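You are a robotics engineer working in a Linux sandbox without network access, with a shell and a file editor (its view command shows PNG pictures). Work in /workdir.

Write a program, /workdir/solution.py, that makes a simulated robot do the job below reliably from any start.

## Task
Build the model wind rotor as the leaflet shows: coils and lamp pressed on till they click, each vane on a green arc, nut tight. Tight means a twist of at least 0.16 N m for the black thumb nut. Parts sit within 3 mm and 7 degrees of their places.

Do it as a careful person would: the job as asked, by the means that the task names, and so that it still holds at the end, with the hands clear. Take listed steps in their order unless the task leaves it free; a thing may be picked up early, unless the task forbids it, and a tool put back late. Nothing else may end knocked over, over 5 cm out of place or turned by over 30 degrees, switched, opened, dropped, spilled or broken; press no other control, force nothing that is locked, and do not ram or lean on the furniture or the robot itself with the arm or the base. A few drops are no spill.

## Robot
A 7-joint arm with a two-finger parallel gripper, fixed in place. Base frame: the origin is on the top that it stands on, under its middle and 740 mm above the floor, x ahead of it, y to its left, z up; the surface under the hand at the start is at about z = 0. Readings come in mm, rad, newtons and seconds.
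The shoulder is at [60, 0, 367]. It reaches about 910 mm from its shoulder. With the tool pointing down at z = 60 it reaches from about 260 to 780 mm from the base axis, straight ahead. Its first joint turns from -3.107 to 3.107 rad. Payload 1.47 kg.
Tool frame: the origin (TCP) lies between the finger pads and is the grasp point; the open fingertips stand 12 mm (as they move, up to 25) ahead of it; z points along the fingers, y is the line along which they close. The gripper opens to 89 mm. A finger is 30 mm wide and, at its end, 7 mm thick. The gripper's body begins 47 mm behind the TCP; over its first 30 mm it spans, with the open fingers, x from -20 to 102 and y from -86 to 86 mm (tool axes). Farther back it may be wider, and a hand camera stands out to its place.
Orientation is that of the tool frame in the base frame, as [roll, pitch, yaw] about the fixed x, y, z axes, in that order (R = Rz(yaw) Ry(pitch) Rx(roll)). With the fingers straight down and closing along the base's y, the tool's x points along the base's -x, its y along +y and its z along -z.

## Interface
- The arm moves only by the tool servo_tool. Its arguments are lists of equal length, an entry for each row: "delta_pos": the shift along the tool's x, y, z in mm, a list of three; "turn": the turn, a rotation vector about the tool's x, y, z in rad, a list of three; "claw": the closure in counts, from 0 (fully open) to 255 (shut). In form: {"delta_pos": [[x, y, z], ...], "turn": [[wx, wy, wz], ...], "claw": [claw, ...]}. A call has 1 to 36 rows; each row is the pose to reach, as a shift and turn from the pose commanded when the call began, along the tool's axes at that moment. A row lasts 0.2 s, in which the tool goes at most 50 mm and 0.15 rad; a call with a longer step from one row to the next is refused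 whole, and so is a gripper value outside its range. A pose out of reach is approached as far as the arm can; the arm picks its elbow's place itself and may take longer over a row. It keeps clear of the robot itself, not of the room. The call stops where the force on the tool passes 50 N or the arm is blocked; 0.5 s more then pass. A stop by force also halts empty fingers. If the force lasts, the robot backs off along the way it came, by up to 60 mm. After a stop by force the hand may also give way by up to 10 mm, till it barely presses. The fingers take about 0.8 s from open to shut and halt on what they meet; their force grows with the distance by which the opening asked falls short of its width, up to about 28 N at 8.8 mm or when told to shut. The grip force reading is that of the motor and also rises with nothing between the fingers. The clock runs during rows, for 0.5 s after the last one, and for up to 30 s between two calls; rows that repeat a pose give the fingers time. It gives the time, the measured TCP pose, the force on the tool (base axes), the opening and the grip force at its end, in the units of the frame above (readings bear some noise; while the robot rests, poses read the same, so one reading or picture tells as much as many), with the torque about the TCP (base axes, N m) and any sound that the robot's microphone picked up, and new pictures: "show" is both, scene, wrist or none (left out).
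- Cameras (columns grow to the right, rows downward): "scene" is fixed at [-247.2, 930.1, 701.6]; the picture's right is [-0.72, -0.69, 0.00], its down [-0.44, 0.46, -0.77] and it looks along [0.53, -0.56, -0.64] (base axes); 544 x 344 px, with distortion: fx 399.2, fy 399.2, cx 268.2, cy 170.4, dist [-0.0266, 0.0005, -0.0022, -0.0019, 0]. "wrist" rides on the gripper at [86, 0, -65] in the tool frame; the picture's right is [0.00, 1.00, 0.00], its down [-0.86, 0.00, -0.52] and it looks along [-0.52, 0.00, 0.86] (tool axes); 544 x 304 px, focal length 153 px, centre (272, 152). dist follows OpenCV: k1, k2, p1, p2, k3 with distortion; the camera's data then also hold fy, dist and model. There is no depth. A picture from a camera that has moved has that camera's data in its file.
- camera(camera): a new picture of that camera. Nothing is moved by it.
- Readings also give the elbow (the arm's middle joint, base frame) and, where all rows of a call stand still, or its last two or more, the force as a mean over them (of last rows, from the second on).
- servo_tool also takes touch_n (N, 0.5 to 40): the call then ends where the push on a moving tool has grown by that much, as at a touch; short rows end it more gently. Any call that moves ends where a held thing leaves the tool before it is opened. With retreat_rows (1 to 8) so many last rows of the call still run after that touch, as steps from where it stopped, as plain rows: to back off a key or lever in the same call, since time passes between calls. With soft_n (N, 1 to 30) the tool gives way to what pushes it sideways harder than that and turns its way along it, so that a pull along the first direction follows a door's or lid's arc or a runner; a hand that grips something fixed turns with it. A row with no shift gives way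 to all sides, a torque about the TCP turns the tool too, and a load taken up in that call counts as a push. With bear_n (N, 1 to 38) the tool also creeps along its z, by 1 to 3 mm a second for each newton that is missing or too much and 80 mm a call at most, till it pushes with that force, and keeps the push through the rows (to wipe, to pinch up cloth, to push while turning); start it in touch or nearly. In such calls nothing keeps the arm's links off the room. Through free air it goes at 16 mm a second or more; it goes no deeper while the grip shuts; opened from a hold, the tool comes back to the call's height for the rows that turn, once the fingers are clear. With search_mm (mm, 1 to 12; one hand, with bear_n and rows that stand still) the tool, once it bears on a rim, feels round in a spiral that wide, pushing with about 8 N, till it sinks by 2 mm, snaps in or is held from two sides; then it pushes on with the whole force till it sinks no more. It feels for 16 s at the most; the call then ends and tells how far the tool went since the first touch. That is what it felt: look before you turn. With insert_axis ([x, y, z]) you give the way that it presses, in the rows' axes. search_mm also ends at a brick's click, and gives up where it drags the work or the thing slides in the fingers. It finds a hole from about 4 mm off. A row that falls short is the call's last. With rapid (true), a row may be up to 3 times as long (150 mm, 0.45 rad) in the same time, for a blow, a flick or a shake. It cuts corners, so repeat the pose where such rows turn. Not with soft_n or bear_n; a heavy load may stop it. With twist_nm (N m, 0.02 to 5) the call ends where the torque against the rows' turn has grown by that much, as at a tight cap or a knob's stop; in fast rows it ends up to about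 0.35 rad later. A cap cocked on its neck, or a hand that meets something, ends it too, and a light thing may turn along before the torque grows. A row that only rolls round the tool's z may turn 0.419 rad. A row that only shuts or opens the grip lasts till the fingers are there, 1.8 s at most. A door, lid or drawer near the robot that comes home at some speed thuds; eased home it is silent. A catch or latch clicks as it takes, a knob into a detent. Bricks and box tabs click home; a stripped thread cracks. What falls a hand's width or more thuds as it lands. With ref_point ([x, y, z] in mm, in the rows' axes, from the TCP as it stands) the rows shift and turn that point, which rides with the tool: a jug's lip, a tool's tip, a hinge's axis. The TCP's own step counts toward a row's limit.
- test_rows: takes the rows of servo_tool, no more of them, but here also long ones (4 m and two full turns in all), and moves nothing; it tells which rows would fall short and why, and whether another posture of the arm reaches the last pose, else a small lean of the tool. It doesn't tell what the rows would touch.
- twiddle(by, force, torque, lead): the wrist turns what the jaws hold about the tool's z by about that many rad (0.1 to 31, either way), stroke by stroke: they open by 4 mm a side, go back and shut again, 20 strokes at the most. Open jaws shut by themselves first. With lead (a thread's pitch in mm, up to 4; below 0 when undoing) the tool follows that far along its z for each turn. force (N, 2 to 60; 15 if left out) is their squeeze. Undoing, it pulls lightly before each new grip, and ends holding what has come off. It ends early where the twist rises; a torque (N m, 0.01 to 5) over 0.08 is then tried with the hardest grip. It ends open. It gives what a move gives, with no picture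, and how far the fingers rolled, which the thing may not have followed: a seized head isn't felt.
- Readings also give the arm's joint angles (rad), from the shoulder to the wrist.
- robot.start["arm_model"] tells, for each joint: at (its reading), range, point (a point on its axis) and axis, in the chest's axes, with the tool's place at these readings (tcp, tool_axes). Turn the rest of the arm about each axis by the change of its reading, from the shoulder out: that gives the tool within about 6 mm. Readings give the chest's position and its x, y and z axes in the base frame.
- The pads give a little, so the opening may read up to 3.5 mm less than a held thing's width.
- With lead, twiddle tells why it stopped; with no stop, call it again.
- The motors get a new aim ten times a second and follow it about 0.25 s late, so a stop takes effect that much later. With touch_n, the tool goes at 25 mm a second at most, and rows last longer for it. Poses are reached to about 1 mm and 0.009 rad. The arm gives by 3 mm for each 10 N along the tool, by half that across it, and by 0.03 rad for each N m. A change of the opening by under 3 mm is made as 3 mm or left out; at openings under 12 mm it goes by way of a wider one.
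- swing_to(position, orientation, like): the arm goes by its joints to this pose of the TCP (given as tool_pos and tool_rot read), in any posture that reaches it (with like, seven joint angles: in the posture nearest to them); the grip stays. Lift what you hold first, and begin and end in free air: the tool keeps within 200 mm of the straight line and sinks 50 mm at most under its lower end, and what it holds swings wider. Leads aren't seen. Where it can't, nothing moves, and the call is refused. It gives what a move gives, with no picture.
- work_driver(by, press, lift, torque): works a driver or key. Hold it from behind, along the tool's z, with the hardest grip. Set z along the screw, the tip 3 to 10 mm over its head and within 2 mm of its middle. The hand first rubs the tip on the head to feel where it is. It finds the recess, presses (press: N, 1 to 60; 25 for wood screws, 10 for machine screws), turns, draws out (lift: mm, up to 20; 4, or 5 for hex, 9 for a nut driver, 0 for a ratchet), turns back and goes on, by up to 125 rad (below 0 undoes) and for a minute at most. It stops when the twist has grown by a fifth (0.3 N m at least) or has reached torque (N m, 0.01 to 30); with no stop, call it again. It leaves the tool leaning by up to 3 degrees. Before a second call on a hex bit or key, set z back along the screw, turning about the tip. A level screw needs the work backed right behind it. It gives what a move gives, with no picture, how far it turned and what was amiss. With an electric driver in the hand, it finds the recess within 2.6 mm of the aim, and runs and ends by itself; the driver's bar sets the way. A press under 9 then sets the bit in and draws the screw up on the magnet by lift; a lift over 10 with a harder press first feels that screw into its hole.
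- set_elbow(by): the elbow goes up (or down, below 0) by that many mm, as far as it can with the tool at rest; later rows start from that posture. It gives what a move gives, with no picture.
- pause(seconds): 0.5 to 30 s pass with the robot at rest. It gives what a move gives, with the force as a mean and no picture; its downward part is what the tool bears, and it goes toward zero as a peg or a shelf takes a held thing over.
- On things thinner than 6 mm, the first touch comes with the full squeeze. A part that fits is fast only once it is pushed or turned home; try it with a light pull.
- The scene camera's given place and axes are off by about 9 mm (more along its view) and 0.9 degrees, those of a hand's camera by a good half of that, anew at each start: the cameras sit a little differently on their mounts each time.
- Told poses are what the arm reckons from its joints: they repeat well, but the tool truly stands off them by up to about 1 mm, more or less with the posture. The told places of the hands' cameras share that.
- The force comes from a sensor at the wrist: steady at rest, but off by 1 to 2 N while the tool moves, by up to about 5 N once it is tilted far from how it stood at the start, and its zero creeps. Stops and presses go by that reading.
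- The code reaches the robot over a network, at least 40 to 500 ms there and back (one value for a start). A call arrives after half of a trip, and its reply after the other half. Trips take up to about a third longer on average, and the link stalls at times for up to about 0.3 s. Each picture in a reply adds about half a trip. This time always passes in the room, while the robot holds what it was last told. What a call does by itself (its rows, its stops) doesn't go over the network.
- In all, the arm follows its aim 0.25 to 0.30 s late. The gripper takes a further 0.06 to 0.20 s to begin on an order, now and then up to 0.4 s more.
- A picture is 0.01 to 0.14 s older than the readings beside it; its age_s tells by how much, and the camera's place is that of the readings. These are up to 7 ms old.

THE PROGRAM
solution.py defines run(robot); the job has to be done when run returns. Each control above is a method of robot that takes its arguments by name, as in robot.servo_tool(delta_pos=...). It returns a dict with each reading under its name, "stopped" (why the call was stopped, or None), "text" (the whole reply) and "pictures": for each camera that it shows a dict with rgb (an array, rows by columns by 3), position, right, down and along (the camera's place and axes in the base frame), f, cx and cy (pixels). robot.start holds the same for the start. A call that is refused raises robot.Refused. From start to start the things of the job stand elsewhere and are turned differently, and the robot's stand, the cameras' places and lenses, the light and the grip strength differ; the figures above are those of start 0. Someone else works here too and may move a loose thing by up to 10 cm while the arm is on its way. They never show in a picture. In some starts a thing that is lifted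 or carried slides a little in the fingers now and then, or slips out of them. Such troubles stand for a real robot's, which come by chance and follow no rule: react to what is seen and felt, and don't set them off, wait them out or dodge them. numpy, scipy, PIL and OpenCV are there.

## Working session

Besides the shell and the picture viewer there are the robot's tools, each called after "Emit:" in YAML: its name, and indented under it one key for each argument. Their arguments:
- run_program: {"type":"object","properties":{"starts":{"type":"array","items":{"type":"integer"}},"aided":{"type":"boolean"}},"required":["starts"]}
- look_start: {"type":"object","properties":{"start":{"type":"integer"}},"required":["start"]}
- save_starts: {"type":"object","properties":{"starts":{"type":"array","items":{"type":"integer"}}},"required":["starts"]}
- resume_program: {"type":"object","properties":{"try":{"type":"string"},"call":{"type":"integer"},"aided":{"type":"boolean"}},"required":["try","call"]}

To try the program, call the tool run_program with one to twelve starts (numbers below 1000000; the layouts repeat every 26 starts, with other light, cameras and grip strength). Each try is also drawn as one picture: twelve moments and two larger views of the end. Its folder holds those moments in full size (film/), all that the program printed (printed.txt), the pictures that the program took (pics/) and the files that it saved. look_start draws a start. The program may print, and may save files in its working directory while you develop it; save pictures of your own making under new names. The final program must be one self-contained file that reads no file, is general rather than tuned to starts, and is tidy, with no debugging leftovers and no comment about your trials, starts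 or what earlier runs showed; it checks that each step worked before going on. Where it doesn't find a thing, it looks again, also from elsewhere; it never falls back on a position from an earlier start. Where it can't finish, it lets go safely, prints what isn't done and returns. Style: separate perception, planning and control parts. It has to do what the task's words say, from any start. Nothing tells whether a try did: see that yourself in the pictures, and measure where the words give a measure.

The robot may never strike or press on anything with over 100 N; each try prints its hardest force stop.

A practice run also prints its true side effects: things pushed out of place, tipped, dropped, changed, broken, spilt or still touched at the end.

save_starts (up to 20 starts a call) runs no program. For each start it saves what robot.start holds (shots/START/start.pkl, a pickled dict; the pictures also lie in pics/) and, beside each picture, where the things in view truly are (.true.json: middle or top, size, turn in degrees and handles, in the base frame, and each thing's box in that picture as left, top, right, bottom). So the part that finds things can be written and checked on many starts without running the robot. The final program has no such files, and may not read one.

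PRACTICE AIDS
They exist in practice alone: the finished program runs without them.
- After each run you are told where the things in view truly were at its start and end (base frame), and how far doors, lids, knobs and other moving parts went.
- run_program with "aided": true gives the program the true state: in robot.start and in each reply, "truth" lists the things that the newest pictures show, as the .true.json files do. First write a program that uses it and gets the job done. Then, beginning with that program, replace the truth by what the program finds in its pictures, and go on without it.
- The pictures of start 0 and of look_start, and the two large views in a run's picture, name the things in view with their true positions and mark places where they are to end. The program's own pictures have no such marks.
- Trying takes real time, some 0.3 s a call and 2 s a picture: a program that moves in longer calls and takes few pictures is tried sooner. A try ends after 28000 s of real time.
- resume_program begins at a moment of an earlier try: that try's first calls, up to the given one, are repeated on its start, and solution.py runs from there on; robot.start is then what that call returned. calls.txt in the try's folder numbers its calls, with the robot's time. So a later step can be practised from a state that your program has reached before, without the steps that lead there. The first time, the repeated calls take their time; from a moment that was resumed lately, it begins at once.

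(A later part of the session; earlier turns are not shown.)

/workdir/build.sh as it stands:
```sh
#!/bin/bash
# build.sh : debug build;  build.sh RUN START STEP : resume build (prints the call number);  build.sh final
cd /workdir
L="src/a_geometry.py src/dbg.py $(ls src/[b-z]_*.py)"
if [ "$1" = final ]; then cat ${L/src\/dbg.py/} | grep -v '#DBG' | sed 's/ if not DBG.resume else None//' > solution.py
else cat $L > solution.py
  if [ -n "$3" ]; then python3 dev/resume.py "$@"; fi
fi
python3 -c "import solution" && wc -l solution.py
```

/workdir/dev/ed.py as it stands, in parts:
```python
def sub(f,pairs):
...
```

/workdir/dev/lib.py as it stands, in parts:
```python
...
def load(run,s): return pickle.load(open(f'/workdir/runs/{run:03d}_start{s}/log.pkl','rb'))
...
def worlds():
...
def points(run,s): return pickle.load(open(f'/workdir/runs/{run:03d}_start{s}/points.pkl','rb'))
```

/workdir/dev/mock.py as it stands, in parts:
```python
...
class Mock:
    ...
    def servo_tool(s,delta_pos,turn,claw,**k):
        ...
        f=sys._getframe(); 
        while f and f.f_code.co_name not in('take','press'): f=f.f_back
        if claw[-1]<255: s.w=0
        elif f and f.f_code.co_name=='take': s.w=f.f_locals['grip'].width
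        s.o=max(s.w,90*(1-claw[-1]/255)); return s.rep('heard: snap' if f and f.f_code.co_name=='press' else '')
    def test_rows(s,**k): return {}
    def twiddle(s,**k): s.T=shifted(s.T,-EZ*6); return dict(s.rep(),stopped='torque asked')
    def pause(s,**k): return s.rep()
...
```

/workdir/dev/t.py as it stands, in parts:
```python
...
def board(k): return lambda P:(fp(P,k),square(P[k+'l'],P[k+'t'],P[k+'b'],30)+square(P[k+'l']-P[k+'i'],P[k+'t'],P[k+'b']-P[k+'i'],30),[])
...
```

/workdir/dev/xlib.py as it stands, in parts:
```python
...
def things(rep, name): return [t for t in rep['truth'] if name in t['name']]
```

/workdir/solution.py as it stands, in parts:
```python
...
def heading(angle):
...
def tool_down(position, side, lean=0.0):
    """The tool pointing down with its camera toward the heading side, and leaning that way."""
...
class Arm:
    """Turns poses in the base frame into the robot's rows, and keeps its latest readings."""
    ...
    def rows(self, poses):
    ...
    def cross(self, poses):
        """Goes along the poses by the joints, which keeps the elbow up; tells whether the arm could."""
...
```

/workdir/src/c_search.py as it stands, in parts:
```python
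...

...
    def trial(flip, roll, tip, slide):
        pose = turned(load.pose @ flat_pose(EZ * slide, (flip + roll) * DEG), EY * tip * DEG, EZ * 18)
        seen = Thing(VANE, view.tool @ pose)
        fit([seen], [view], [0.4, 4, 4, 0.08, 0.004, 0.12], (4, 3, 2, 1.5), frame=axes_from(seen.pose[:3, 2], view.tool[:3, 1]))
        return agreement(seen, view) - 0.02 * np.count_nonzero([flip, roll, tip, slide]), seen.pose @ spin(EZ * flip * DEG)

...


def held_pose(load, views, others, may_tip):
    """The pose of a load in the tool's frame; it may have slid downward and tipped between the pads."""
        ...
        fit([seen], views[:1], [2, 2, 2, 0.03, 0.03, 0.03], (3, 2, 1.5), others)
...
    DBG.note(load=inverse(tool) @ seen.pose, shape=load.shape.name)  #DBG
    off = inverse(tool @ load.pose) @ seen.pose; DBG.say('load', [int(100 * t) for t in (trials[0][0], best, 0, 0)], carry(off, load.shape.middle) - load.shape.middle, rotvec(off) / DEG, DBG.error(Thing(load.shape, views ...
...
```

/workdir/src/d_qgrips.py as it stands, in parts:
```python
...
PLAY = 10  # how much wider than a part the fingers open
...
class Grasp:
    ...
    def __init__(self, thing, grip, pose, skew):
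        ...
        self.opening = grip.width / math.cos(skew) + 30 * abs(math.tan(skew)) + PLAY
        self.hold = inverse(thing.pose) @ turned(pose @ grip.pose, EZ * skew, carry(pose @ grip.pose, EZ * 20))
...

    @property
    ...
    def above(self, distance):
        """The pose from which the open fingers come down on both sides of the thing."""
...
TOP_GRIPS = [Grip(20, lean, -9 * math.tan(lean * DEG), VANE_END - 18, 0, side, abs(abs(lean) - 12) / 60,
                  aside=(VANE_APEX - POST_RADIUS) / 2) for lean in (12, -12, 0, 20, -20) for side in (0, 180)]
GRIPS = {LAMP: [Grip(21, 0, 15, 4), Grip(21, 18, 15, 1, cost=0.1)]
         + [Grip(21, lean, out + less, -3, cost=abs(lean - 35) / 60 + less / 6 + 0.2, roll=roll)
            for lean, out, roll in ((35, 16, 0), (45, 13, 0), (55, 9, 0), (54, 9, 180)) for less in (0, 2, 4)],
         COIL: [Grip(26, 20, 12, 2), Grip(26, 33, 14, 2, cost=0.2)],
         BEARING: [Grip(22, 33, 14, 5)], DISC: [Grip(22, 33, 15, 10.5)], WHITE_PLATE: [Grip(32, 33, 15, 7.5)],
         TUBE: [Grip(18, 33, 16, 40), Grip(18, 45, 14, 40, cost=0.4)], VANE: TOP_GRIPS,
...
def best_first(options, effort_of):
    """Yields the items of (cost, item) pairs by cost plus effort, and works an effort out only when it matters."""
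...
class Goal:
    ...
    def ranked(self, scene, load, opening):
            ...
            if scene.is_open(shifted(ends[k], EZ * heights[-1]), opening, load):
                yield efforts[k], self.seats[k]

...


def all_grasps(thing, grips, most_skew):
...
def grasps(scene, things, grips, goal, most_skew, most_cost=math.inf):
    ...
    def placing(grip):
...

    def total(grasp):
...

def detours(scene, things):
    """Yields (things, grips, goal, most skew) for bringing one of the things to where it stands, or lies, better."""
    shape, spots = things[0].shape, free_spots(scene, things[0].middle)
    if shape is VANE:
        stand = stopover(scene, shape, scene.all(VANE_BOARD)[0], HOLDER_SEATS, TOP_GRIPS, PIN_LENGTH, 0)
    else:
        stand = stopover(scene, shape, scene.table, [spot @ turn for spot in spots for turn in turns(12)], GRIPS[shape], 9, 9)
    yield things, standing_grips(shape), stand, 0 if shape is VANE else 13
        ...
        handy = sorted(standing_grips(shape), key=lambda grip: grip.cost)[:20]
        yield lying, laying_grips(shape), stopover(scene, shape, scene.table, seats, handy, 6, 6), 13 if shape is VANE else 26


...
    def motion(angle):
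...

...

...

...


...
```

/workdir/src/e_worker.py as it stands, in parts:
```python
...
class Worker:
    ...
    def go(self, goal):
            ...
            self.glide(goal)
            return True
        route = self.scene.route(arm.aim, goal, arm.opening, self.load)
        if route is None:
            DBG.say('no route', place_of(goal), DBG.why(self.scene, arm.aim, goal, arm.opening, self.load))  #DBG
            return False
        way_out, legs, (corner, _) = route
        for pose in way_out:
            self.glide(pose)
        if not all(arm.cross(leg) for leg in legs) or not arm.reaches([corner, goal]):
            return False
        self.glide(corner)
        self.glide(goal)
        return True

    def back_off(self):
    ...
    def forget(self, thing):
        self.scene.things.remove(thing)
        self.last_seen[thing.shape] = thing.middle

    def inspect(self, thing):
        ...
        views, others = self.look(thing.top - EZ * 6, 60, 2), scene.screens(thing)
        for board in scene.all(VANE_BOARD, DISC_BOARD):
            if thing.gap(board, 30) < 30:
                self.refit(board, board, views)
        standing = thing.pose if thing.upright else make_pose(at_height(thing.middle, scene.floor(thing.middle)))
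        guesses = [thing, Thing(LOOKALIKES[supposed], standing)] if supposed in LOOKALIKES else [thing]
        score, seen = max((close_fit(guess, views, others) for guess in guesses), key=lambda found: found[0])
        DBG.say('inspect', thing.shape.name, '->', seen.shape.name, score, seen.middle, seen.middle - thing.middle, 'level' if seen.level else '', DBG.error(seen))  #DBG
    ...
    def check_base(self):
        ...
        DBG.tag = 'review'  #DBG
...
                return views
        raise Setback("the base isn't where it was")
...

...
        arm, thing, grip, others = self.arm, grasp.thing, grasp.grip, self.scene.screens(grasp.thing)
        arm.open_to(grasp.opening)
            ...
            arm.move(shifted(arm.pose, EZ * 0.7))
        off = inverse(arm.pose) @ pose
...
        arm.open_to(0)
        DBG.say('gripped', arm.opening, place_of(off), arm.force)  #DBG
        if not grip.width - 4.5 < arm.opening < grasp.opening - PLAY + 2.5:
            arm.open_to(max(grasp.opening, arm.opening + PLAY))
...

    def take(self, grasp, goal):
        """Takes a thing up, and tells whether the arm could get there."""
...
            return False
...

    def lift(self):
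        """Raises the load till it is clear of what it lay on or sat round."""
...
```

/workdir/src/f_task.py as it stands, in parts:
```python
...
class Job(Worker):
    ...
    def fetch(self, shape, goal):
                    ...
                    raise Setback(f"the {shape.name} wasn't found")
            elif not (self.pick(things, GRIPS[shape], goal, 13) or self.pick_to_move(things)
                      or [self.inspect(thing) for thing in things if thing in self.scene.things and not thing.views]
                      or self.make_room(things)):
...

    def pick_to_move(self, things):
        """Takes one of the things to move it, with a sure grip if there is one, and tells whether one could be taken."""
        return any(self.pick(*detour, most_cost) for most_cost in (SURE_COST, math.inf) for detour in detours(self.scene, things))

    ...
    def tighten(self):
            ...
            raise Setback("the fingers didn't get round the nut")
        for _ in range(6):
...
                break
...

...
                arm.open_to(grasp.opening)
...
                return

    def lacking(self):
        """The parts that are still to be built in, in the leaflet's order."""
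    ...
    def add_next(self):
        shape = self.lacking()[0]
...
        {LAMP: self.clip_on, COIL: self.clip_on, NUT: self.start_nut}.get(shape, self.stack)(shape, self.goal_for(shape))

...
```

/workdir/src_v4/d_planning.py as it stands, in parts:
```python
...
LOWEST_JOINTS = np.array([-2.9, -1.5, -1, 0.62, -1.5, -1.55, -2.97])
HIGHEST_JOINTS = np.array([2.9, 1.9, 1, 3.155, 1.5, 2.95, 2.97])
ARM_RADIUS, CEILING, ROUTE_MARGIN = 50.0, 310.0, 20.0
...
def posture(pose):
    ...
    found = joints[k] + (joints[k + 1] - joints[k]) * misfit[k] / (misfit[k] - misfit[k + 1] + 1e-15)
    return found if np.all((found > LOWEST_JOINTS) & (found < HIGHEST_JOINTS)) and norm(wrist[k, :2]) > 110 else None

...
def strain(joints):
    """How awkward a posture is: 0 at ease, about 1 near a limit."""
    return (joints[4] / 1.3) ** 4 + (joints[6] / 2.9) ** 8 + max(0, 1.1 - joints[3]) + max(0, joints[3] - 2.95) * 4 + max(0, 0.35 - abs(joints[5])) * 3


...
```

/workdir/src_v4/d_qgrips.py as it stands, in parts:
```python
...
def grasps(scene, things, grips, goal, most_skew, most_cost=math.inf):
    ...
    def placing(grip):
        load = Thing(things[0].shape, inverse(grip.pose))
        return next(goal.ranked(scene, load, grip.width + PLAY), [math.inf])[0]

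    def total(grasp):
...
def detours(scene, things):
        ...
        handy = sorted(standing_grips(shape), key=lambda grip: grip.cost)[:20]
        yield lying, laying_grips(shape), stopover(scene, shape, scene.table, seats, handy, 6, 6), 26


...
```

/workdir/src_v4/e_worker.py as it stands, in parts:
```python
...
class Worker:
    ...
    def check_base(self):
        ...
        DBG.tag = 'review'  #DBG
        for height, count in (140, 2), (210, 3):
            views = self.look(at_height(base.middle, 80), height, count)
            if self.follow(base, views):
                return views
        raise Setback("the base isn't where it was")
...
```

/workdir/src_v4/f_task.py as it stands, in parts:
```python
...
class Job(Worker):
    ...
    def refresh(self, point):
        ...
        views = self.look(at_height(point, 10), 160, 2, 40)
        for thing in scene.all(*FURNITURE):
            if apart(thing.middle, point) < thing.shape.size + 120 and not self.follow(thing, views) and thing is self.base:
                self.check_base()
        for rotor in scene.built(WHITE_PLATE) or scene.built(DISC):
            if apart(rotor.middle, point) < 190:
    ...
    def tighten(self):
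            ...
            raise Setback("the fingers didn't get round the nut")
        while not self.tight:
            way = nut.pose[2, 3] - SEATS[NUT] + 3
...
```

```bash
cd /workdir && cat > /tmp/e2.py <<'E'
exec(open('/workdir/dev/ed.py').read())
sub('c_search.py',[(('def held_vane(','def held_pose('),'''def held_vane(load, view):
    """The (agreement, pose) of a vane that is held by its posts and may have rolled or be the other way round."""
    def trial(flip, roll, tip, slide):
        pose = turned(load.pose @ flat_pose(EZ * slide, (flip + roll) * DEG), EY * tip * DEG, EZ * 18)
        seen = Thing(VANE, view.tool @ pose)
        fit([seen], [view], [0.4, 4, 4, 0.08, 0.004, 0.12], (4, 3, 2, 1.5), frame=axes_from(seen.pose[:3, 2], view.tool[:3, 1]))
        return agreement(seen, view) - 0.02 * np.count_nonzero([flip, roll, tip, slide]), seen.pose @ spin(EZ * flip * DEG)

    guesses = itertools.product((0, 180), (0, 12, -12), ((0, 0), (6, 0), (-6, 0), (0, 7), (0, -7)))
    score, pose = max((trial(flip, roll, *slip) for flip, roll, slip in guesses), key=lambda found: found[0])
    return score, pose @ make_pose(unit(carry(inverse(pose), view.eye)) * [2, 2, -2])  # blur thins the posts, as distance does


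'''),
('''    if load.shape is VANE and may_tip and (rolled := held_vane(load, views[0], best)) is not None:
        seen.pose = rolled
''','''    elif load.shape is VANE and may_tip and best < 0.4:
        seen.pose = max(held_vane(load, views[0]), (max(0.43, best + 0.15), seen.pose), key=lambda found: found[0])[1]
''')])
sub('d_qgrips.py',[('''stopover(scene, shape, scene.table, seats, handy, 6, 6), 26
''','''stopover(scene, shape, scene.table, seats, handy, 6, 6), 13 if shape is VANE else 26


def turnings(scene, goal):
    """Yields (grasp on a built vane, angle) for turning the rotor, if the goal's seats on it are hard to reach as it stands."""
    def motion(angle):
        return turned(np.eye(4), EZ * angle, goal.anchor.middle)

    def placing(angle):
        scene.shift(goal.anchor, motion(angle))
        least = min(grip.cost + goal.effort(scene, VANE, grip) for grip in TOP_GRIPS)
        scene.shift(goal.anchor, motion(-angle))
        return least

    def turning(option):
        grasp, angle = option
        way = [motion(angle * share) @ grasp.above(height) for share in (1 / 3, 2 / 3, 1) for height in (0, 50)]
        return taking_effort(scene, grasp) + effort(scene, way, grasp.opening, scene.built(VANE))

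    now = placing(0)
    after = {angle: placing(angle) for angle in np.array([30, -30, 60, -60, 90, -90]) * DEG if now > 1.5}
    options = [(least + abs(angle) / 3 + grasp.cost, (grasp, angle)) for angle, least in after.items() if least + 1 < now
               for vane in scene.built(VANE) for grasp in all_grasps(vane, TOP_GRIPS, 0)]
    return best_first(options, turning)
'''),
('''                yield efforts[k], self.seats[k]
''','''                yield efforts[k], self.seats[k]

    def effort(self, scene, shape, grip):
        """The least effort of bringing a part in this grip to a seat."""
        return next(self.ranked(scene, Thing(shape, inverse(grip.pose)), grip.width + PLAY), [math.inf])[0]
'''),
('''        load = Thing(things[0].shape, inverse(grip.pose))
        return next(goal.ranked(scene, load, grip.width + PLAY), [math.inf])[0]
''','''        return goal.effort(scene, things[0].shape, grip)
''')])
sub('e_worker.py',[('''    def take(self, grasp, goal):
        """Takes a thing up, and tells whether the arm could get there."""
''','''    def seize(self, grasp):
        """Shuts the fingers on a thing, and tells whether the arm could get there."""
'''),
('''        off = inverse(arm.pose) @ pose
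        arm.open_to(0)
        DBG.say('gripped', arm.opening, place_of(off), arm.force)  #DBG
''','''        off = inverse(arm.pose) @ pose
        grasp.held = make_pose(place_of(off) * [1, 0, 1], rotation(rotvec(off) * EY)) @ inverse(grip.pose)
        arm.open_to(0)
        DBG.say('gripped', arm.opening, place_of(off), arm.force)  #DBG
'''),
(('''        self.scene.things.remove(thing)
        for neighbour in others:''','''    def lift(self)'''),'''        return True

    def take(self, grasp, goal):
        """Takes a thing up, and tells whether the arm could get there."""
        if not self.seize(grasp):
            return False
        self.scene.things.remove(grasp.thing)
        for neighbour in self.scene.screens(grasp.thing):
            neighbour.views = []
        self.load, self.arm.holds = Load(grasp.thing.shape, grasp.held, grasp.grip, goal), grasp.grip.width
        self.lift()
        return True

'''),
('''        for height, count in (140, 2), (210, 3):
            views = self.look(at_height(base.middle, 80), height, count)
            if self.follow(base, views):
''','''        for height, count in (140, 2), (210, 3), (150, 3):
            views, before = self.look(at_height(base.middle, 80), height, count), base.middle
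            if self.follow(base, views) and apart(base.middle, before) < 10:
''')])
sub('d_qgrips.py',[('''carry(pose @ grip.pose, EZ * 20))
''','''carry(pose @ grip.pose, EZ * 20))
        self.held = inverse(grip.pose)
''')])
sub('f_task.py',[('''        for thing in scene.all(*FURNITURE):
            if apart(thing.middle, point) < thing.shape.size + 120 and not self.follow(thing, views) and thing is self.base:
                self.check_base()
''','''        for board in scene.all(VANE_BOARD, DISC_BOARD):
            if apart(board.middle, point) < board.shape.size + 120:
                self.follow(board, views)
        if apart(self.base.middle, point) < BASE.size + 120 and not self.refit(self.base, self.base, views):
            self.check_base()
'''),
(('''        while not self.tight:''','''    def lacking'''),'''        for _ in range(6):
            arm.act("twiddle", by=13, force=15, torque=TWIST, lead=PITCH)
            stop, rolled = arm.reply["stopped"] or "", arm.reply["fingers rolled"]
            way = max(0, nut.pose[2, 3] - SEATS[NUT] - PITCH * rolled / (2 * math.pi))
            nut.pose = flat_pose(at_height(nut.middle, SEATS[NUT] + way))
            DBG.say('twiddled', way, place_of(arm.pose @ inverse(grip.pose)), arm.force, arm.opening)  #DBG
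            self.tight = "torque asked" in stop and way < 3
            if self.tight:
                return self.rise_from(nut)
            if stop or not arm.feel(make_pose(place_of(grasp.pose), arm.pose), 3):
                break
        raise Setback("the nut didn't run down its thread and get tight")

    def turn_rotor(self, goal):
        """Turns the rotor by one of its vanes, if the free arcs are hard to reach as it stands."""
        arm, disc = self.arm, self.scene.built(DISC)[0]
        for grasp, angle in itertools.islice(turnings(self.scene, goal), 5):
            if self.seize(grasp):
                start = arm.pose
                arm.follow([turned(start, EZ * part, disc.middle) for part in np.linspace(0, angle, 13)[1:]], 25, touch_n=8)
                DBG.say('turned', angle / DEG, rotvec(arm.pose @ inverse(start))[2] / DEG, arm.force)  #DBG
                self.scene.shift(disc, turned(np.eye(4), EZ * rotvec(arm.pose @ inverse(start))[2], disc.middle))
                arm.open_to(grasp.opening)
                self.rise_from(grasp.thing)
                self.refresh(disc.middle)
                return

'''),
('''        shape = self.lacking()[0]
        {LAMP''','''        shape = self.lacking()[0]
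        if shape is VANE and not self.load:
            self.turn_rotor(self.on_arcs())
        {LAMP''')])
E
python3 /tmp/e2.py && ./build.sh; ls runs/023_start103/; grep -n "=====" runs/023_start103/say.txt | tail -3; cat dev/resume.py
```

```text
2435 solution.py
calls.txt
film
film.png
log.pkl
pics
points.pkl
printed.txt
say.txt
solution.py
161:1091.1 #95 ===== 12 vane
179:1194.8 #105 ===== 13 vane
342:2097.0 #182 ===== 17 end
import sys,pickle,base64
run,start,step=map(int,sys.argv[1:4]); d=f'/workdir/runs/{run:03d}_start{start}'
s=pickle.load(open(d+'/points.pkl','rb'))[step]
calls=[l.split() for l in open(d+'/calls.txt')]
print('resume',d,[c[:1]+c[3:] for c in calls if abs(float(c[1])-s['time'])<0.06])
open('/workdir/solution.py','a').write("\nimport pickle,base64\nDBG.resume=pickle.loads(base64.b64decode(%r))\n"%base64.b64encode(pickle.dumps(s)))
```

```bash
cd /workdir && cat > /tmp/e3.py <<'E'
exec(open('/workdir/dev/ed.py').read())
sub('d_qgrips.py',[('''def detours(scene, things):
    """Yields (things, grips, goal, most skew) for bringing one of the things to where it stands, or lies, better."""
    shape, spots = things[0].shape, free_spots(scene, things[0].middle)
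''','''def detours(scene, things, goal=None):
    """Yields (things, grips, stopover, most skew) for bringing one of the things to where it stands, or lies, better."""
    shape, spots = things[0].shape, free_spots(scene, things[0].middle)
    onward = [grip for grip in GRIPS[shape] if not goal or goal.effort(scene, shape, grip) < math.inf]
'''),
("HOLDER_SEATS, TOP_GRIPS, PIN_LENGTH, 0)","HOLDER_SEATS, onward, PIN_LENGTH, 0)"),
("for turn in turns(12)], GRIPS[shape], 9, 9)","for turn in turns(12)], onward, 9, 9)")])
sub('f_task.py',[("or self.pick_to_move(things)\n","or self.pick_to_move(things, goal)\n"),
("def pick_to_move(self, things):","def pick_to_move(self, things, goal=None):"),
("for detour in detours(self.scene, things))","for detour in detours(self.scene, things, goal))")])
E
python3 /tmp/e3.py && ./build.sh && cat > /tmp/t1.py <<'E'
exec(open('/workdir/dev/lib.py').read())
for s in 103,79,84:
    j=Job.__new__(Job); j.scene=sc=DBG.scene(points(23,s)[13]); t=time.time()
    print(s,[(np.round(g.thing.middle),round(a/DEG),round(g.cost,2)) for g,a in itertools.islice(turnings(sc,j.on_arcs()),3)],time.time()-t)
E
export OMP_NUM_THREADS=1; timeout 200 python3 /tmp/t1.py; sed -i "s/stopped='torque asked')/stopped='torque asked',**{'fingers rolled':40})/; s/not in('take','press')/not in('seize','press')/; s/co_name=='take'/co_name=='seize'/" dev/mock.py; sed -i "s/^def track.*/&\ndef rotor_turn(*a): return np.eye(4)/" dev/mock.py; T=300 timeout 350 python3 dev/mock.py 25 1; grep -h -c turned /tmp/mock25.txt /tmp/mock1.txt
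```

```text
2436 solution.py
103 [(array([ 308., -176.,  100.]), 60, np.float64(0.0)), (array([ 246., -196.,  100.]), 60, np.float64(0.0)), (array([ 246., -196.,  100.]), 90, np.float64(0.0))] 4.193690538406372
79 [(array([283.,  58., 100.]), 90, np.float64(0.13)), (array([257.,  -1., 100.]), 90, np.float64(0.13)), (array([283.,  58., 100.]), -90, np.float64(0.13))] 0.8884685039520264
84 [] 0.1464993953704834
25 cpu 60 sim 1140 calls 623 pics 135 noroute 0 The rotor is built. | 
1 cpu 124 sim 1331 calls 738 pics 189 noroute 0 Giving up: the thumb nut can't be taken | Not built in: thumb nut. | 
1
1
```

```bash
cd /workdir && export OMP_NUM_THREADS=1; timeout 200 python3 dev/why.py /tmp/mock1.pkl 16 "thumb nut"; python3 - <<'E'
exec(open('/workdir/dev/lib.py').read())
sc=DBG.scene(pickle.load(open('/tmp/mock1.pkl','rb'))[16]); j=Job.__new__(Job); j.scene=sc; g=j.on_shaft(NUT)
print(j.base.middle, apart(j.base.middle,SHOULDER))
for seat in g.seats[::4]:
    e=g.anchor.pose@seat@GRIPS[NUT][0].pose; print(place_of(e),posture(e),[DBG.nearest(sc,p,40) for p in column(e,(0,25))])
for k,w in sorted(worlds().items()):
    b=[t for t in w if t.shape is BASE][0]; print(k,np.round(b.middle[:2]),round(apart(b.middle,SHOULDER)),end='; ')
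E
```

```text
[437.37 228.29  13.5 ] r 441.05021213350545 axis [-0.  0.  1.] y [ 0.  1. -0.] covered False
24 None {'h-backdr': 5, 'h-vane b': 3, 'shut': 15, 'ik': 1}
336 36 {'h-backdr': 42, 'shut': 7, 'ik': 19, 'h-vane b': 2, 'OK': 4}
[241.82  39.57  92.5 ] 186.07506323664612
[241.82  39.57 198.16] None ['ik', 'arm 19']
[241.82  39.57 198.16] None ['ik', 'arm 19']
[241.82  39.57 198.16] None ['ik', 'arm 19']
[241.82  39.57 198.16] None ['ik', 'ik']
[241.82  39.57 198.16] None ['ik', 'arm 19']
[241.82  39.57 198.16] None ['ik', 'arm 19']
0 [327. 266.] 377; 1 [242.  40.] 186; 2 [357.  15.] 298; 3 [350.  31.] 292; 4 [ 272. -219.] 305; 5 [299.  41.] 242; 6 [401. -28.] 342; 7 [300.  86.] 255; 8 [ 261. -327.] 384; 11 [ 313. -180.] 311; 12 [346. 131.] 315; 13 [304.  82.] 257; 14 [359.  80.] 310; 15 [298. 208.] 316; 16 [258.  55.] 205; 17 [375.  81.] 325; 18 [338. 111.] 300; 19 [ 308. -171.] 302; 20 [313.  98.] 272; 21 [329.  56.] 274; 22 [332. 110.] 294; 25 [ 266. -157.] 259; 
```

```bash
cd /workdir && grep -n -A2 "^STAND" src/b_parts.py; ./build.sh; cat >> solution.py <<'E'

def run(robot):
    arm = Arm(robot)
    arm.cross([tool_down((420, 60, 300), 0.2)])
    for z in 200, 140:
        for r in 200, 180, 160, 140, 120:
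            row = ''
            for side in range(-150, 151, 30):
                p = tool_down(at_height(SHOULDER + heading(0.2) * r, z), 0.2 + side * DEG)
                q = tool_down((420, 60, 300), 0.2 + side * DEG)
                rep = robot.test_rows(**arm.rows([q, p]))
                w = rep.get('would fall short', '')
                row += '.' if not w else 'b' if 'body' in w else 'x'
                if w and side == 0: last = w[:150]
            print(z, r, row)
    print(last)
E
```

```text
233:STAND = Shape("robot's stand", [Box((-125, -125, 58), (145, 215, 100)), Box((-125, -70, 0), (90, 160, 58)),
234-                                Rod(32, 100, 900, (-85, 170)), Rod(60, 100, 420, (60, 0))])
2436 solution.py
```

Emit:
run_program:
  starts: [1]
  aided: true

```text
start 1: the program ran to its end; ended at 9 s after 111 calls; force stops 0; side effects: none; picture: runs/024_start1/film.png
truly, at the start (base frame, mm): rotor base middle [309.0, 13.0, 92.0], turned 60.0 degrees; brass bearing middle [265.0, 435.0, 17.0], turned -90.0 degrees; black magnet disc middle [301.0, -348.0, 20.0], turned -92.0 degrees; white rotor plate middle [230.0, -222.0, 15.0], turned -92.0 degrees; green rotor plate middle [382.0, -228.0, 15.0], turned -92.0 degrees; spacer tube middle [430.0, -333.0, 41.0], turned 69.0 degrees; red collar middle [265.0, 375.0, 11.0], turned -90.0 degrees; rotor vane middle [312.0, 499.0, 17.0], turned 165.0 degrees; rotor vane middle [418.0, 342.0, 16.0], turned -61.0 degrees; rotor vane middle [395.0, 490.0, 15.0], turned -64.0 degrees; rotor vane middle [272.0, 221.0, 13.0], turned -90.0 degrees; copper coil middle [39.0, 363.0, 9.0], turned 118.0 degrees; copper coil middle [207.0, 417.0, 15.0], turned -103.0 degrees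; copper coil middle [178.0, 247.0, 15.0], turned 129.0 degrees; copper coil middle [81.0, 288.0, 9.0], turned -145.0 degrees; yellow signal lamp middle [381.0, 199.0, 10.0], turned 78.0 degrees
truly, at the end (base frame, mm): rotor base middle [309.0, 13.0, 92.0], turned 60.0 degrees; brass bearing middle [265.0, 435.0, 17.0], turned -90.0 degrees; black magnet disc middle [301.0, -348.0, 20.0], turned -92.0 degrees; white rotor plate middle [230.0, -222.0, 15.0], turned -92.0 degrees; green rotor plate middle [382.0, -228.0, 15.0], turned -92.0 degrees; spacer tube middle [430.0, -333.0, 41.0], turned 69.0 degrees; red collar middle [265.0, 375.0, 11.0], turned -90.0 degrees; rotor vane middle [312.0, 499.0, 17.0], turned 165.0 degrees; rotor vane middle [418.0, 342.0, 16.0], turned -61.0 degrees; rotor vane middle [395.0, 490.0, 15.0], turned -64.0 degrees; rotor vane middle [272.0, 221.0, 13.0], turned -90.0 degrees; copper coil middle [39.0, 363.0, 9.0], turned 118.0 degrees; copper coil middle [207.0, 417.0, 15.0], turned -103.0 degrees; copper coil middle [178.0, 247.0, 15.0], turned 129.0 degrees; copper coil middle [81.0, 288.0, 9.0], turned -145.0 degrees; yellow signal lamp middle [381.0, 199.0, 10.0], turned 78.0 degrees
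200 200 ...........
200 180 ...........
200 160 b..........
200 140 b.b.....b.b
200 120 bxbxxxxxbxb
140 200 ...........
140 180 bb.........
140 160 bxxxxxxxxxx
140 140 bxxxxxxxxxx
140 120 bxxxxxxxxxx
row 2 (row 2: joint 2, 4 at its end (1 is at the shoulder); short by 49.0 mm and 0.0 rad; no clear posture reaches the last pose from here; it does wi
```

```bash
cd /workdir && sed -i 's/norm(wrist\[k, :2\]) > 110/norm(wrist[k, :2]) > 80/' src/d_planning.py; export OMP_NUM_THREADS=1; python3 - <<'E'
exec(open('/workdir/dev/lib.py').read())
sc=Scene()
for z in 200,140:
    for r in 200,180,160:
        p=tool_down(at_height(SHOULDER+heading(.2)*r,z),.2); print(z,r,posture(p),DBG.nearest(sc,p,40), posture(p) is not None and strain(posture(p)))
E
T=400 timeout 450 python3 dev/mock.py 16 1; ./build.sh
```

```text
200 200 [ 0.2  -0.9   0.    3.11 -0.    0.93  0.  ] arm 10 0.6510534155205452
200 180 None ik False
200 160 None ik False
140 200 None ik False
140 180 None ik False
140 160 None ik False
16 cpu 51 sim 1133 calls 635 pics 130 noroute 0 The rotor is built. | 
1 cpu 95 sim 1331 calls 738 pics 189 noroute 0 Giving up: the thumb nut can't be taken | Not built in: thumb nut. | 
2436 solution.py
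```

```bash
cd /workdir && export OMP_NUM_THREADS=1; python3 - <<'E'
exec(open('/workdir/dev/lib.py').read())
st=pickle.load(open('/workdir/shots/0/start.pkl','rb')); m=st['arm_model']
print([j['range'] for j in m['joints']] if 'joints' in m else m)
HIGHEST_JOINTS[3]=4; LOWEST_JOINTS[1]=-2.2
sc=Scene()
for z in 225,200,140:
    for r in 200,186,170,160,140:
        p=tool_down(at_height(SHOULDER+heading(.2)*r,z),.2); print(z,r,posture(p),DBG.nearest(sc,p,40))
E
cat runs/024_start1/printed.txt | tail -1
```

```text
{'at': [1.11876, -0.11833, 0.10821, 2.16997, 0.01536, 1.08856, -1.92231], 'range': [[-3.05433, 3.05433], [-2.02458, 2.05949], [-3.05433, 3.05433], [-0.05236, 3.15905], [-3.05433, 3.05433], [-1.65806, 3.10669], [-3.05433, 3.05433]], 'point': [[60.0, 0.0, 0.0], [60.0, 0.0, 0.0], [44.9, -31.1, 291.0], [62.4, 18.0, 297.1], [178.2, 337.1, 207.2], [178.2, 337.1, 207.2], [204.3, 408.6, 110.2]], 'axis': [[0.0, 0.0, 1.0], [-0.8996, 0.4368, 0.0], [-0.0515, -0.1061, 0.993], [-0.9412, 0.3377, -0.0127], [0.3049, 0.8322, -0.4632], [-0.9388, 0.3444, 0.0008], [-0.0006, 0.0009, -1.0]], 'slides': [False, False, False, False, False, False, False], 'tcp': [204.2, 408.7, -39.5], 'tool_axes': [[-1.0, 0.0001, 0.0006], [0.0001, 1.0, 0.0009], [-0.0006, 0.0009, -1.0]]}
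225 200 [ 0.2  -0.97  0.    3.06 -0.    1.05  0.  ] arm 28
225 186 [ 0.2  -1.07  0.    3.1  -0.    1.11  0.  ] arm 21
225 170 [ 0.2  -1.2   0.    3.14 -0.    1.2   0.  ] arm 12
225 160 [ 0.2  -1.28  0.    3.16 -0.    1.27  0.  ] arm 7
225 140 None ik
200 200 [ 0.2  -0.9   0.    3.11 -0.    0.93  0.  ] arm 10
200 186 [ 0.2  -1.01  0.    3.15 -0.    1.    0.  ] arm 1
200 170 [ 0.2  -1.15  0.    3.2  -0.    1.1   0.  ] arm -7
200 160 [ 0.2  -1.25  0.    3.22 -0.    1.17  0.  ] arm -14
200 140 None ik
140 200 [ 0.2  -0.59  0.    3.19 -0.    0.55  0.  ] arm -9
140 186 [ 0.2  -0.7   0.    3.24 -0.    0.6   0.  ] arm -22
140 170 [ 0.2  -0.85  0.    3.29 -0.    0.7   0.  ] arm -41
140 160 [ 0.2  -0.97  0.    3.33 -0.    0.78  0.  ] arm -53
140 140 None ik
row 2 (row 2: joint 2, 4 at its end (1 is at the shoulder); short by 49.0 mm and 0.0 rad; no clear posture reaches the last pose from here; it does wi
```

```bash
cd /workdir && cat > /tmp/e4.py <<'E'
exec(open('/workdir/dev/ed.py').read())
sub('d_planning.py',[("[2.9, 1.9, 1, 3.155, 1.5, 2.95, 2.97])","[2.9, 1.9, 1, 3.23, 1.5, 2.95, 2.97])\nFOLDED = 3.155  # the elbow's end stop; the arm gets a little closer still by tilting its elbow aside"),
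('''    return (joints[4] / 1.3) ** 4 + (joints[6] / 2.9) ** 8 + max(0, 1.1 - joints[3]) + max(0, joints[3] - 2.95) * 4 + max(0, 0.35 - abs(joints[5])) * 3
''','''    elbow = max(0, 1.1 - joints[3]) + 4 * max(0, joints[3] - 2.95) + 3 * (joints[3] > FOLDED)
    return elbow + (joints[4] / 1.3) ** 4 + 3 * max(0, 0.35 - abs(joints[5])) + (joints[6] / 2.9) ** 8
''')])
sub('b_parts.py',[("Rod(60, 100, 420, (60, 0))","Rod(60, 100, 375, (60, 0))")])
E
python3 /tmp/e4.py; export OMP_NUM_THREADS=1; T=400 timeout 450 python3 dev/mock.py 5 1; ./build.sh
```

```text
1 cpu 42 sim 1192 calls 675 pics 141 noroute 0 The rotor is built. | 
5 cpu 121 sim 1122 calls 626 pics 138 noroute 0 The rotor is built. | 
2438 solution.py
```

```bash
cd /workdir && rm -rf src_v5 && cp -r src src_v5; df -h . | tail -1
```

```text
/dev/vda        252G  6.6G   75G   9% /
```

Emit:
run_program:
  starts: [79,103,85,87,88,89,90,91]
  aided: true

```text
start 79: the program ran to its end; ended at 1685 s after 1049 calls; force stops 0; side effects: none; picture: runs/025_start79/film.png
truly, at the start (base frame, mm): rotor base middle [309.0, 13.0, 92.0], turned 60.0 degrees; brass bearing middle [265.0, 435.0, 17.0], turned -90.0 degrees; black magnet disc middle [301.0, -348.0, 20.0], turned -92.0 degrees; white rotor plate middle [230.0, -222.0, 15.0], turned -92.0 degrees; green rotor plate middle [382.0, -228.0, 15.0], turned -92.0 degrees; spacer tube middle [430.0, -333.0, 41.0], turned 69.0 degrees; red collar middle [265.0, 375.0, 11.0], turned -90.0 degrees; rotor vane middle [312.0, 499.0, 17.0], turned 165.0 degrees; rotor vane middle [418.0, 342.0, 16.0], turned -61.0 degrees; rotor vane middle [395.0, 490.0, 15.0], turned -64.0 degrees; rotor vane middle [272.0, 221.0, 13.0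], turned -90.0 degrees; copper coil middle [39.0, 363.0, 9.0], turned 118.0 degrees; copper coil middle [207.0, 417.0, 15.0], turned -103.0 degrees; copper coil middle [178.0, 247.0, 15.0], turned 129.0 degrees; copper coil middle [81.0, 288.0, 9.0], turned -145.0 degrees; yellow signal lamp middle [381.0, 199.0, 10.0], turned 78.0 degrees
truly, at the end (base frame, mm): rotor base middle [307.0, 13.0, 92.0], turned 60.0 degrees; white rotor plate middle [307.0, 13.0, 60.0], turned -2.0 degrees; green rotor plate middle [307.0, 13.0, 151.0], turned -92.0 degrees; red collar middle [307.0, 13.0, 165.0], turned -165.0 degrees; rotor vane middle [353.0, 17.0, 100.0], turned 178.0 degrees; rotor vane middle [303.0, 59.0, 100.0], turned 88.0 degrees; rotor vane middle [261.0, 10.0, 100.0], turned -2.0 degrees; yellow signal lamp middle [394.0, 55.0, 39.0], turned 62.0 degrees; black thumb nut middle [307.0, 13.0, 178.0], turned -177.0 degrees; leaflet middle [590.0, 77.0, 133.0], turned -89.0 degrees; vane board middle [315.0, 346.0, 7.0], turned -90.0 degrees
The rotor is built.

start 103: the program ran to its end; ended at 1829 s after 1136 calls; force stops 0; side effects: none; picture: runs/025_start103/film.png
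truly, at the start (base frame, mm): rotor base middle [266.0, -157.0, 92.0], turned -93.0 degrees; brass bearing middle [264.0, 314.0, 17.0], turned -21.0 degrees; black magnet disc middle [282.0, -505.0, 20.0], turned -89.0 degrees; white rotor plate middle [204.0, -383.0, 15.0], turned -89.0 degrees; green rotor plate middle [356.0, -381.0, 15.0], turned -89.0 degrees; spacer tube middle [371.0, -538.0, 41.0], turned 27.0 degrees; red collar middle [265.0, 225.0, 11.0], turned -90.0 degrees; rotor vane middle [426.0, 224.0, 29.0], turned 90.0 degrees; rotor vane middle [275.0, 98.0, 16.0], turned -72.0 degrees; rotor vane middle [387.0, 311.0, 19.0], turned -41.0 degrees; rotor vane middle [478.0, 192.0, 15.0], turned 157.0 degrees; copper coil middle [218.0, 306.0, 15.0], turned -46.0 degrees; copper coil middle [140.0, 279.0, 9.0], turned 167.0 degrees; copper coil middle [187.0, 166.0, 15.0], turned -51.0 degrees; copper coil middle [199.0, 40.0, 9.0], turned 3.0 degrees; yellow signal lamp middle [433.0, 196.0, 16.0], turned 30.0 degrees
truly, at the end (base frame, mm): rotor base middle [259.0, -155.0, 92.0], turned -96.0 degrees; white rotor plate middle [259.0, -156.0, 60.0], turned 53.0 degrees; green rotor plate middle [258.0, -155.0, 151.0], turned -128.0 degrees; rotor vane middle [283.0, -116.0, 100.0], turned 52.0 degrees; rotor vane middle [298.0, -179.0, 100.0], turned -38.0 degrees; rotor vane middle [235.0, -195.0, 100.0], turned -128.0 degrees; yellow signal lamp middle [196.0, -229.0, 39.0], turned -66.0 degrees; black thumb nut middle [259.0, -155.0, 178.0], turned 163.0 degrees; disc board middle [280.0, -437.0, 13.0], turned -89.0 degrees; leaflet middle [587.0, -42.0, 133.0], turned -90.0 degrees
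The rotor is built.

start 85: the program ran to its end; ended at 1842 s after 1095 calls; force stops 0; side effects: none; picture: runs/025_start85/film.png
truly, at the start (base frame, mm): rotor base middle [300.0, 86.0, 92.0], turned -109.0 degrees; brass bearing middle [265.0, 485.0, 17.0], turned -90.0 degrees; black magnet disc middle [273.0, -286.0, 20.0], turned -96.0 degrees; white rotor plate middle [212.0, -155.0, 15.0], turned -96.0 degrees; green rotor plate middle [363.0, -172.0, 15.0], turned -96.0 degrees; spacer tube middle [396.0, -353.0, 41.0], turned 158.0 degrees; red collar middle [265.0, 425.0, 11.0], turned -90.0 degrees; rotor vane middle [318.0, 508.0, 18.0], turned -58.0 degrees; rotor vane middle [411.0, 268.0, 13.0], turned 85.0 degrees; rotor vane middle [472.0, 533.0, 15.0], turned 53.0 degrees; rotor vane middle [274.0, 244.0, 15.0], turned -124.0 degrees; copper coil middle [209.0, 496.0, 15.0], turned 144.0 degrees; copper coil middle [121.0, 535.0, 9.0], turned 148.0 degrees; copper coil middle [200.0, 365.0, 15.0], turned 90.0 degrees; copper coil middle [67.0, 365.0, 9.0], turned -69.0 degrees; yellow signal lamp middle [441.0, 105.0, 10.0], turned 43.0 degrees
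truly, at the end (base frame, mm): rotor base middle [291.0, 83.0, 92.0], turned -109.0 degrees; white rotor plate middle [291.0, 83.0, 60.0], turned -65.0 degrees; green rotor plate middle [291.0, 83.0, 151.0], turned -66.0 degrees; red collar middle [292.0, 83.0, 165.0], turned -179.0 degrees; rotor vane middle [331.0, 107.0, 100.0], turned 24.0 degrees; rotor vane middle [252.0, 59.0, 100.0], turned -156.0 degrees; rotor vane middle [268.0, 123.0, 100.0], turned 115.0 degrees; yellow signal lamp middle [213.0, 25.0, 39.0], turned -8.0 degrees; black thumb nut middle [291.0, 83.0, 178.0], turned -57.0 degrees; leaflet middle [585.0, 90.0, 133.0], turned -90.0 degrees; vane board middle [317.0, 398.0, 7.0], turned -90.0 degrees
The rotor is built.

start 87: the program ran to its end; ended at 2156 s after 1328 calls; force stops 0; side effects: none; picture: runs/025_start87/film.png
truly, at the start (base frame, mm): rotor base middle [346.0, 57.0, 92.0], turned 48.0 degrees; brass bearing middle [265.0, 485.0, 17.0], turned -90.0 degrees; black magnet disc middle [284.0, -313.0, 20.0], turned -86.0 degrees; white rotor plate middle [199.0, -195.0, 15.0], turned -86.0 degrees; green rotor plate middle [351.0, -185.0, 15.0], turned -86.0 degrees; spacer tube middle [409.0, -321.0, 41.0], turned 45.0 degrees; red collar middle [265.0, 425.0, 11.0], turned -90.0 degrees; rotor vane middle [462.0, 524.0, 15.0], turned 71.0 degrees; rotor vane middle [316.0, 381.0, 16.0], turned -64.0 degrees; rotor vane middle [359.0, 514.0, 18.0], turned 67.0 degrees; rotor vane middle [343.0, 275.0, 18.0], turned 106.0 degrees; copper coil middle [125.0, 414.0, 9.0], turned 73.0 degrees; copper coil middle [118.0, 518.0, 9.0], turned -179.0 degrees; copper coil middle [67.0, 305.0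, 9.0], turned 11.0 degrees; copper coil middle [180.0, 372.0, 15.0], turned -83.0 degrees; yellow signal lamp middle [238.0, 232.0, 10.0], turned 34.0 degrees
truly, at the end (base frame, mm): rotor base middle [346.0, 57.0, 92.0], turned 48.0 degrees; white rotor plate middle [347.0, 57.0, 60.0], turned 1.0 degrees; green rotor plate middle [346.0, 57.0, 151.0], turned -89.0 degrees; spacer tube middle [346.0, 57.0, 106.0], turned 108.0 degrees; red collar middle [346.0, 57.0, 165.0], turned -179.0 degrees; rotor vane middle [341.0, 103.0, 100.0], turned -88.0 degrees; rotor vane middle [301.0, 51.0, 100.0], turned -179.0 degrees; rotor vane middle [393.0, 62.0, 100.0], turned -179.0 degrees; rotor vane middle [352.0, 11.0, 100.0], turned 91.0 degrees; yellow signal lamp middle [440.0, 80.0, 39.0], turned 73.0 degrees; black thumb nut middle [346.0, 57.0, 178.0], turned -90.0 degrees; leaflet middle [592.0, 85.0, 133.0], turned -90.0 degrees; disc board middle [279.0, -245.0, 13.0], turned -86.0 degrees
The rotor is built.

start 88: the program ran to its end; ended at 1594 s after 1068 calls; force stops 0; side effects: none; picture: runs/025_start88/film.png
truly, at the start (base frame, mm): rotor base middle [273.0, 132.0, 92.0], turned -86.0 degrees; brass bearing middle [274.0, 559.0, 17.0], turned -16.0 degrees; black magnet disc middle [287.0, -227.0, 20.0], turned -89.0 degrees; white rotor plate middle [209.0, -105.0, 15.0], turned -89.0 degrees; green rotor plate middle [361.0, -103.0, 15.0], turned -89.0 degrees; spacer tube middle [427.0, -250.0, 41.0], turned 142.0 degrees; red collar middle [263.0, 496.0, 11.0], turned 166.0 degrees; rotor vane middle [393.0, 601.0, 17.0], turned 32.0 degrees; rotor vane middle [422.0, 336.0, 18.0], turned 90.0 degrees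; rotor vane middle [374.0, 433.0, 20.0], turned -150.0 degrees; rotor vane middle [353.0, 299.0, 15.0], turned -108.0 degrees; copper coil middle [227.0, 559.0, 15.0], turned -2.0 degrees; copper coil middle [96.0, 476.0, 9.0], turned -55.0 degrees; copper coil middle [204.0, 405.0, 15.0], turned -91.0 degrees; copper coil middle [62.0, 343.0, 9.0], turned -55.0 degrees; yellow signal lamp middle [235.0, 266.0, 10.0], turned -118.0 degrees
truly, at the end (base frame, mm): rotor base middle [273.0, 132.0, 92.0], turned -86.0 degrees; white rotor plate middle [273.0, 133.0, 60.0], turned -58.0 degrees; green rotor plate middle [273.0, 132.0, 151.0], turned -58.0 degrees; red collar middle [273.0, 132.0, 165.0], turned 144.0 degrees; rotor vane middle [237.0, 104.0, 100.0], turned -148.0 degrees; rotor vane middle [310.0, 161.0, 100.0], turned -148.0 degrees; rotor vane middle [244.0, 169.0, 100.0], turned -57.0 degrees; copper coil middle [245.0, 157.0, 31.0], turned 51.0 degrees; yellow signal lamp middle [223.0, 49.0, 39.0], turned -48.0 degrees; black thumb nut middle [273.0, 132.0, 178.0], turned 143.0 degrees; leaflet middle [585.0, 140.0, 133.0], turned -90.0 degrees; disc board middle [286.0, -159.0, 13.0], turned -89.0 degrees; vane board middle [315.0, 447.0, 7.0], turned -90.0 degrees
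The rotor is built.

start 89: the program ran to its end; ended at 1722 s after 1249 calls; force stops 1, the hardest at 50 N; side effects: none; picture: runs/025_start89/film.png
truly, at the start (base frame, mm): rotor base middle [313.0, -180.0, 92.0], turned -153.0 degrees; brass bearing middle [530.0, 155.0, 17.0], turned -135.0 degrees; white rotor plate middle [38.0, -274.0, 15.0], turned -130.0 degrees; green rotor plate middle [154.0, -371.0, 15.0], turned -130.0 degrees; spacer tube middle [98.0, -488.0, 41.0], turned -27.0 degrees; red collar middle [488.0, 113.0, 11.0], turned -135.0 degrees; rotor vane middle [597.0, -83.0, 15.0], turned 150.0 degrees; rotor vane middle [413.0, 7.0, 18.0], turned 103.0 degrees; rotor vane middle [665.0, 119.0, 15.0], turned -93.0 degrees; rotor vane middle [496.0, -149.0, 17.0], turned 155.0 degrees; copper coil middle [418.0, 101.0, 15.0], turned 159.0 degrees; copper coil middle [394.0, 245.0, 9.0], turned 34.0 degrees; copper coil middle [341.0, 86.0, 15.0], turned -21.0 degrees; copper coil middle [319.0, 25.0, 9.0], turned -157.0 degrees; yellow signal lamp middle [420.0, -75.0, 10.0], turned -143.0 degrees; black thumb nut middle [496.0, 61.0, 14.0], turned 113.0 degrees
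truly, at the end (base frame, mm): rotor base middle [313.0, -179.0, 92.0], turned -152.0 degrees; white rotor plate middle [313.0, -180.0, 60.0], turned -35.0 degrees; green rotor plate middle [313.0, -180.0, 151.0], turned -125.0 degrees; red collar middle [314.0, -180.0, 165.0], turned 73.0 degrees; rotor vane middle [272.0, -158.0, 100.0], turned 145.0 degrees; rotor vane middle [291.0, -221.0, 100.0], turned 56.0 degrees; rotor vane middle [336.0, -139.0, 100.0], turned 55.0 degrees; rotor vane middle [353.0, -202.0, 100.0], turned 145.0 degrees; yellow signal lamp middle [217.0, -168.0, 39.0], turned -19.0 degrees; black thumb nut middle [313.0, -179.0, 178.0], turned 153.0 degrees; leaflet middle [477.0, -350.0, 133.0], turned -135.0 degrees; disc board middle [60.0, -365.0, 13.0], turned -130.0 degrees
The rotor is built.

start 90: the program ran to its end; ended at 1943 s after 1207 calls; force stops 1, the hardest at 57 N; side effects: none; picture: runs/025_start90/film.png
truly, at the start (base frame, mm): rotor base middle [346.0, 132.0, 92.0], turned -84.0 degrees; brass bearing middle [265.0, 535.0, 17.0], turned -90.0 degrees; black magnet disc middle [293.0, -271.0, 20.0], turned -82.0 degrees; white rotor plate middle [201.0, -160.0, 15.0], turned -82.0 degrees; green rotor plate middle [351.0, -139.0, 15.0], turned -82.0 degrees; spacer tube middle [385.0, -287.0, 41.0], turned -161.0 degrees; red collar middle [265.0, 475.0, 11.0], turned -90.0 degrees; rotor vane middle [493.0, 399.0, 17.0], turned 71.0 degrees; rotor vane middle [331.0, 298.0, 18.0], turned -20.0 degrees; rotor vane middle [467.0, 552.0, 15.0], turned -170.0 degrees; rotor vane middle [232.0, 183.0, 10.0], turned 172.0 degrees; copper coil middle [56.0, 457.0, 9.0], turned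 -3.0 degrees; copper coil middle [110.0, 484.0, 9.0], turned 155.0 degrees; copper coil middle [177.0, 344.0, 15.0], turned -88.0 degrees; copper coil middle [53.0, 357.0, 9.0], turned 69.0 degrees; yellow signal lamp middle [338.0, 430.0, 17.0], turned -79.0 degrees
truly, at the end (base frame, mm): rotor base middle [343.0, 132.0, 92.0], turned -84.0 degrees; white rotor plate middle [343.0, 132.0, 60.0], turned -70.0 degrees; green rotor plate middle [343.0, 132.0, 151.0], turned -71.0 degrees; red collar middle [342.0, 132.0, 165.0], turned -108.0 degrees; rotor vane middle [302.0, 112.0, 100.0], turned 20.0 degrees; rotor vane middle [324.0, 174.0, 100.0], turned -70.0 degrees; rotor vane middle [384.0, 152.0, 100.0], turned 19.0 degrees; yellow signal lamp middle [296.0, 47.0, 39.0], turned 33.0 degrees; black thumb nut middle [343.0, 132.0, 178.0], turned -9.0 degrees; leaflet middle [589.0, 122.0, 133.0], turned -90.0 degrees; disc board middle [284.0, -204.0, 13.0], turned -82.0 degrees
The rotor is built.

start 91: the program ran to its end; ended at 1931 s after 1424 calls; force stops 0; side effects: none; picture: runs/025_start91/film.png
truly, at the start (base frame, mm): rotor base middle [306.0, 75.0, 92.0], turned 171.0 degrees; brass bearing middle [271.0, 524.0, 17.0], turned -159.0 degrees; black magnet disc middle [315.0, -233.0, 20.0], turned -90.0 degrees; white rotor plate middle [239.0, -110.0, 15.0], turned -90.0 degrees; green rotor plate middle [391.0, -110.0, 15.0], turned -90.0 degrees; spacer tube middle [431.0, -309.0, 35.0], turned 179.0 degrees; red collar middle [265.0, 475.0, 11.0], turned -90.0 degrees; rotor vane middle [475.0, 450.0, 15.0], turned 162.0 degrees; rotor vane middle [278.0, 415.0, 16.0], turned -104.0 degrees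; rotor vane middle [417.0, 559.0, 18.0], turned -83.0 degrees; rotor vane middle [438.0, 225.0, 10.0], turned 12.0 degrees; copper coil middle [69.0, 451.0, 9.0], turned -48.0 degrees; copper coil middle [7.0, 476.0, 9.0], turned 17.0 degrees; copper coil middle [196.0, 294.0, 9.0], turned 169.0 degrees; copper coil middle [98.0, 335.0, 9.0], turned 175.0 degrees; yellow signal lamp middle [438.0, 334.0, 16.0], turned -163.0 degrees
truly, at the end (base frame, mm): rotor base middle [305.0, 75.0, 92.0], turned 171.0 degrees; white rotor plate middle [305.0, 76.0, 60.0], turned -78.0 degrees; green rotor plate middle [306.0, 75.0, 151.0], turned -79.0 degrees; red collar middle [306.0, 76.0, 165.0], turned -167.0 degrees; rotor vane middle [262.0, 62.0, 100.0], turned 12.0 degrees; rotor vane middle [291.0, 119.0, 100.0], turned -78.0 degrees; rotor vane middle [349.0, 90.0, 100.0], turned -168.0 degrees; yellow signal lamp middle [235.0, 142.0, 39.0], turned 48.0 degrees; black thumb nut middle [305.0, 75.0, 178.0], turned -63.0 degrees; leaflet middle [585.0, 140.0, 133.0], turned -90.0 degrees; disc board middle [315.0, -165.0, 13.0], turned -90.0 degrees; vane board middle [313.0, 443.0, 7.0], turned -90.0 degrees
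The rotor is built.
```

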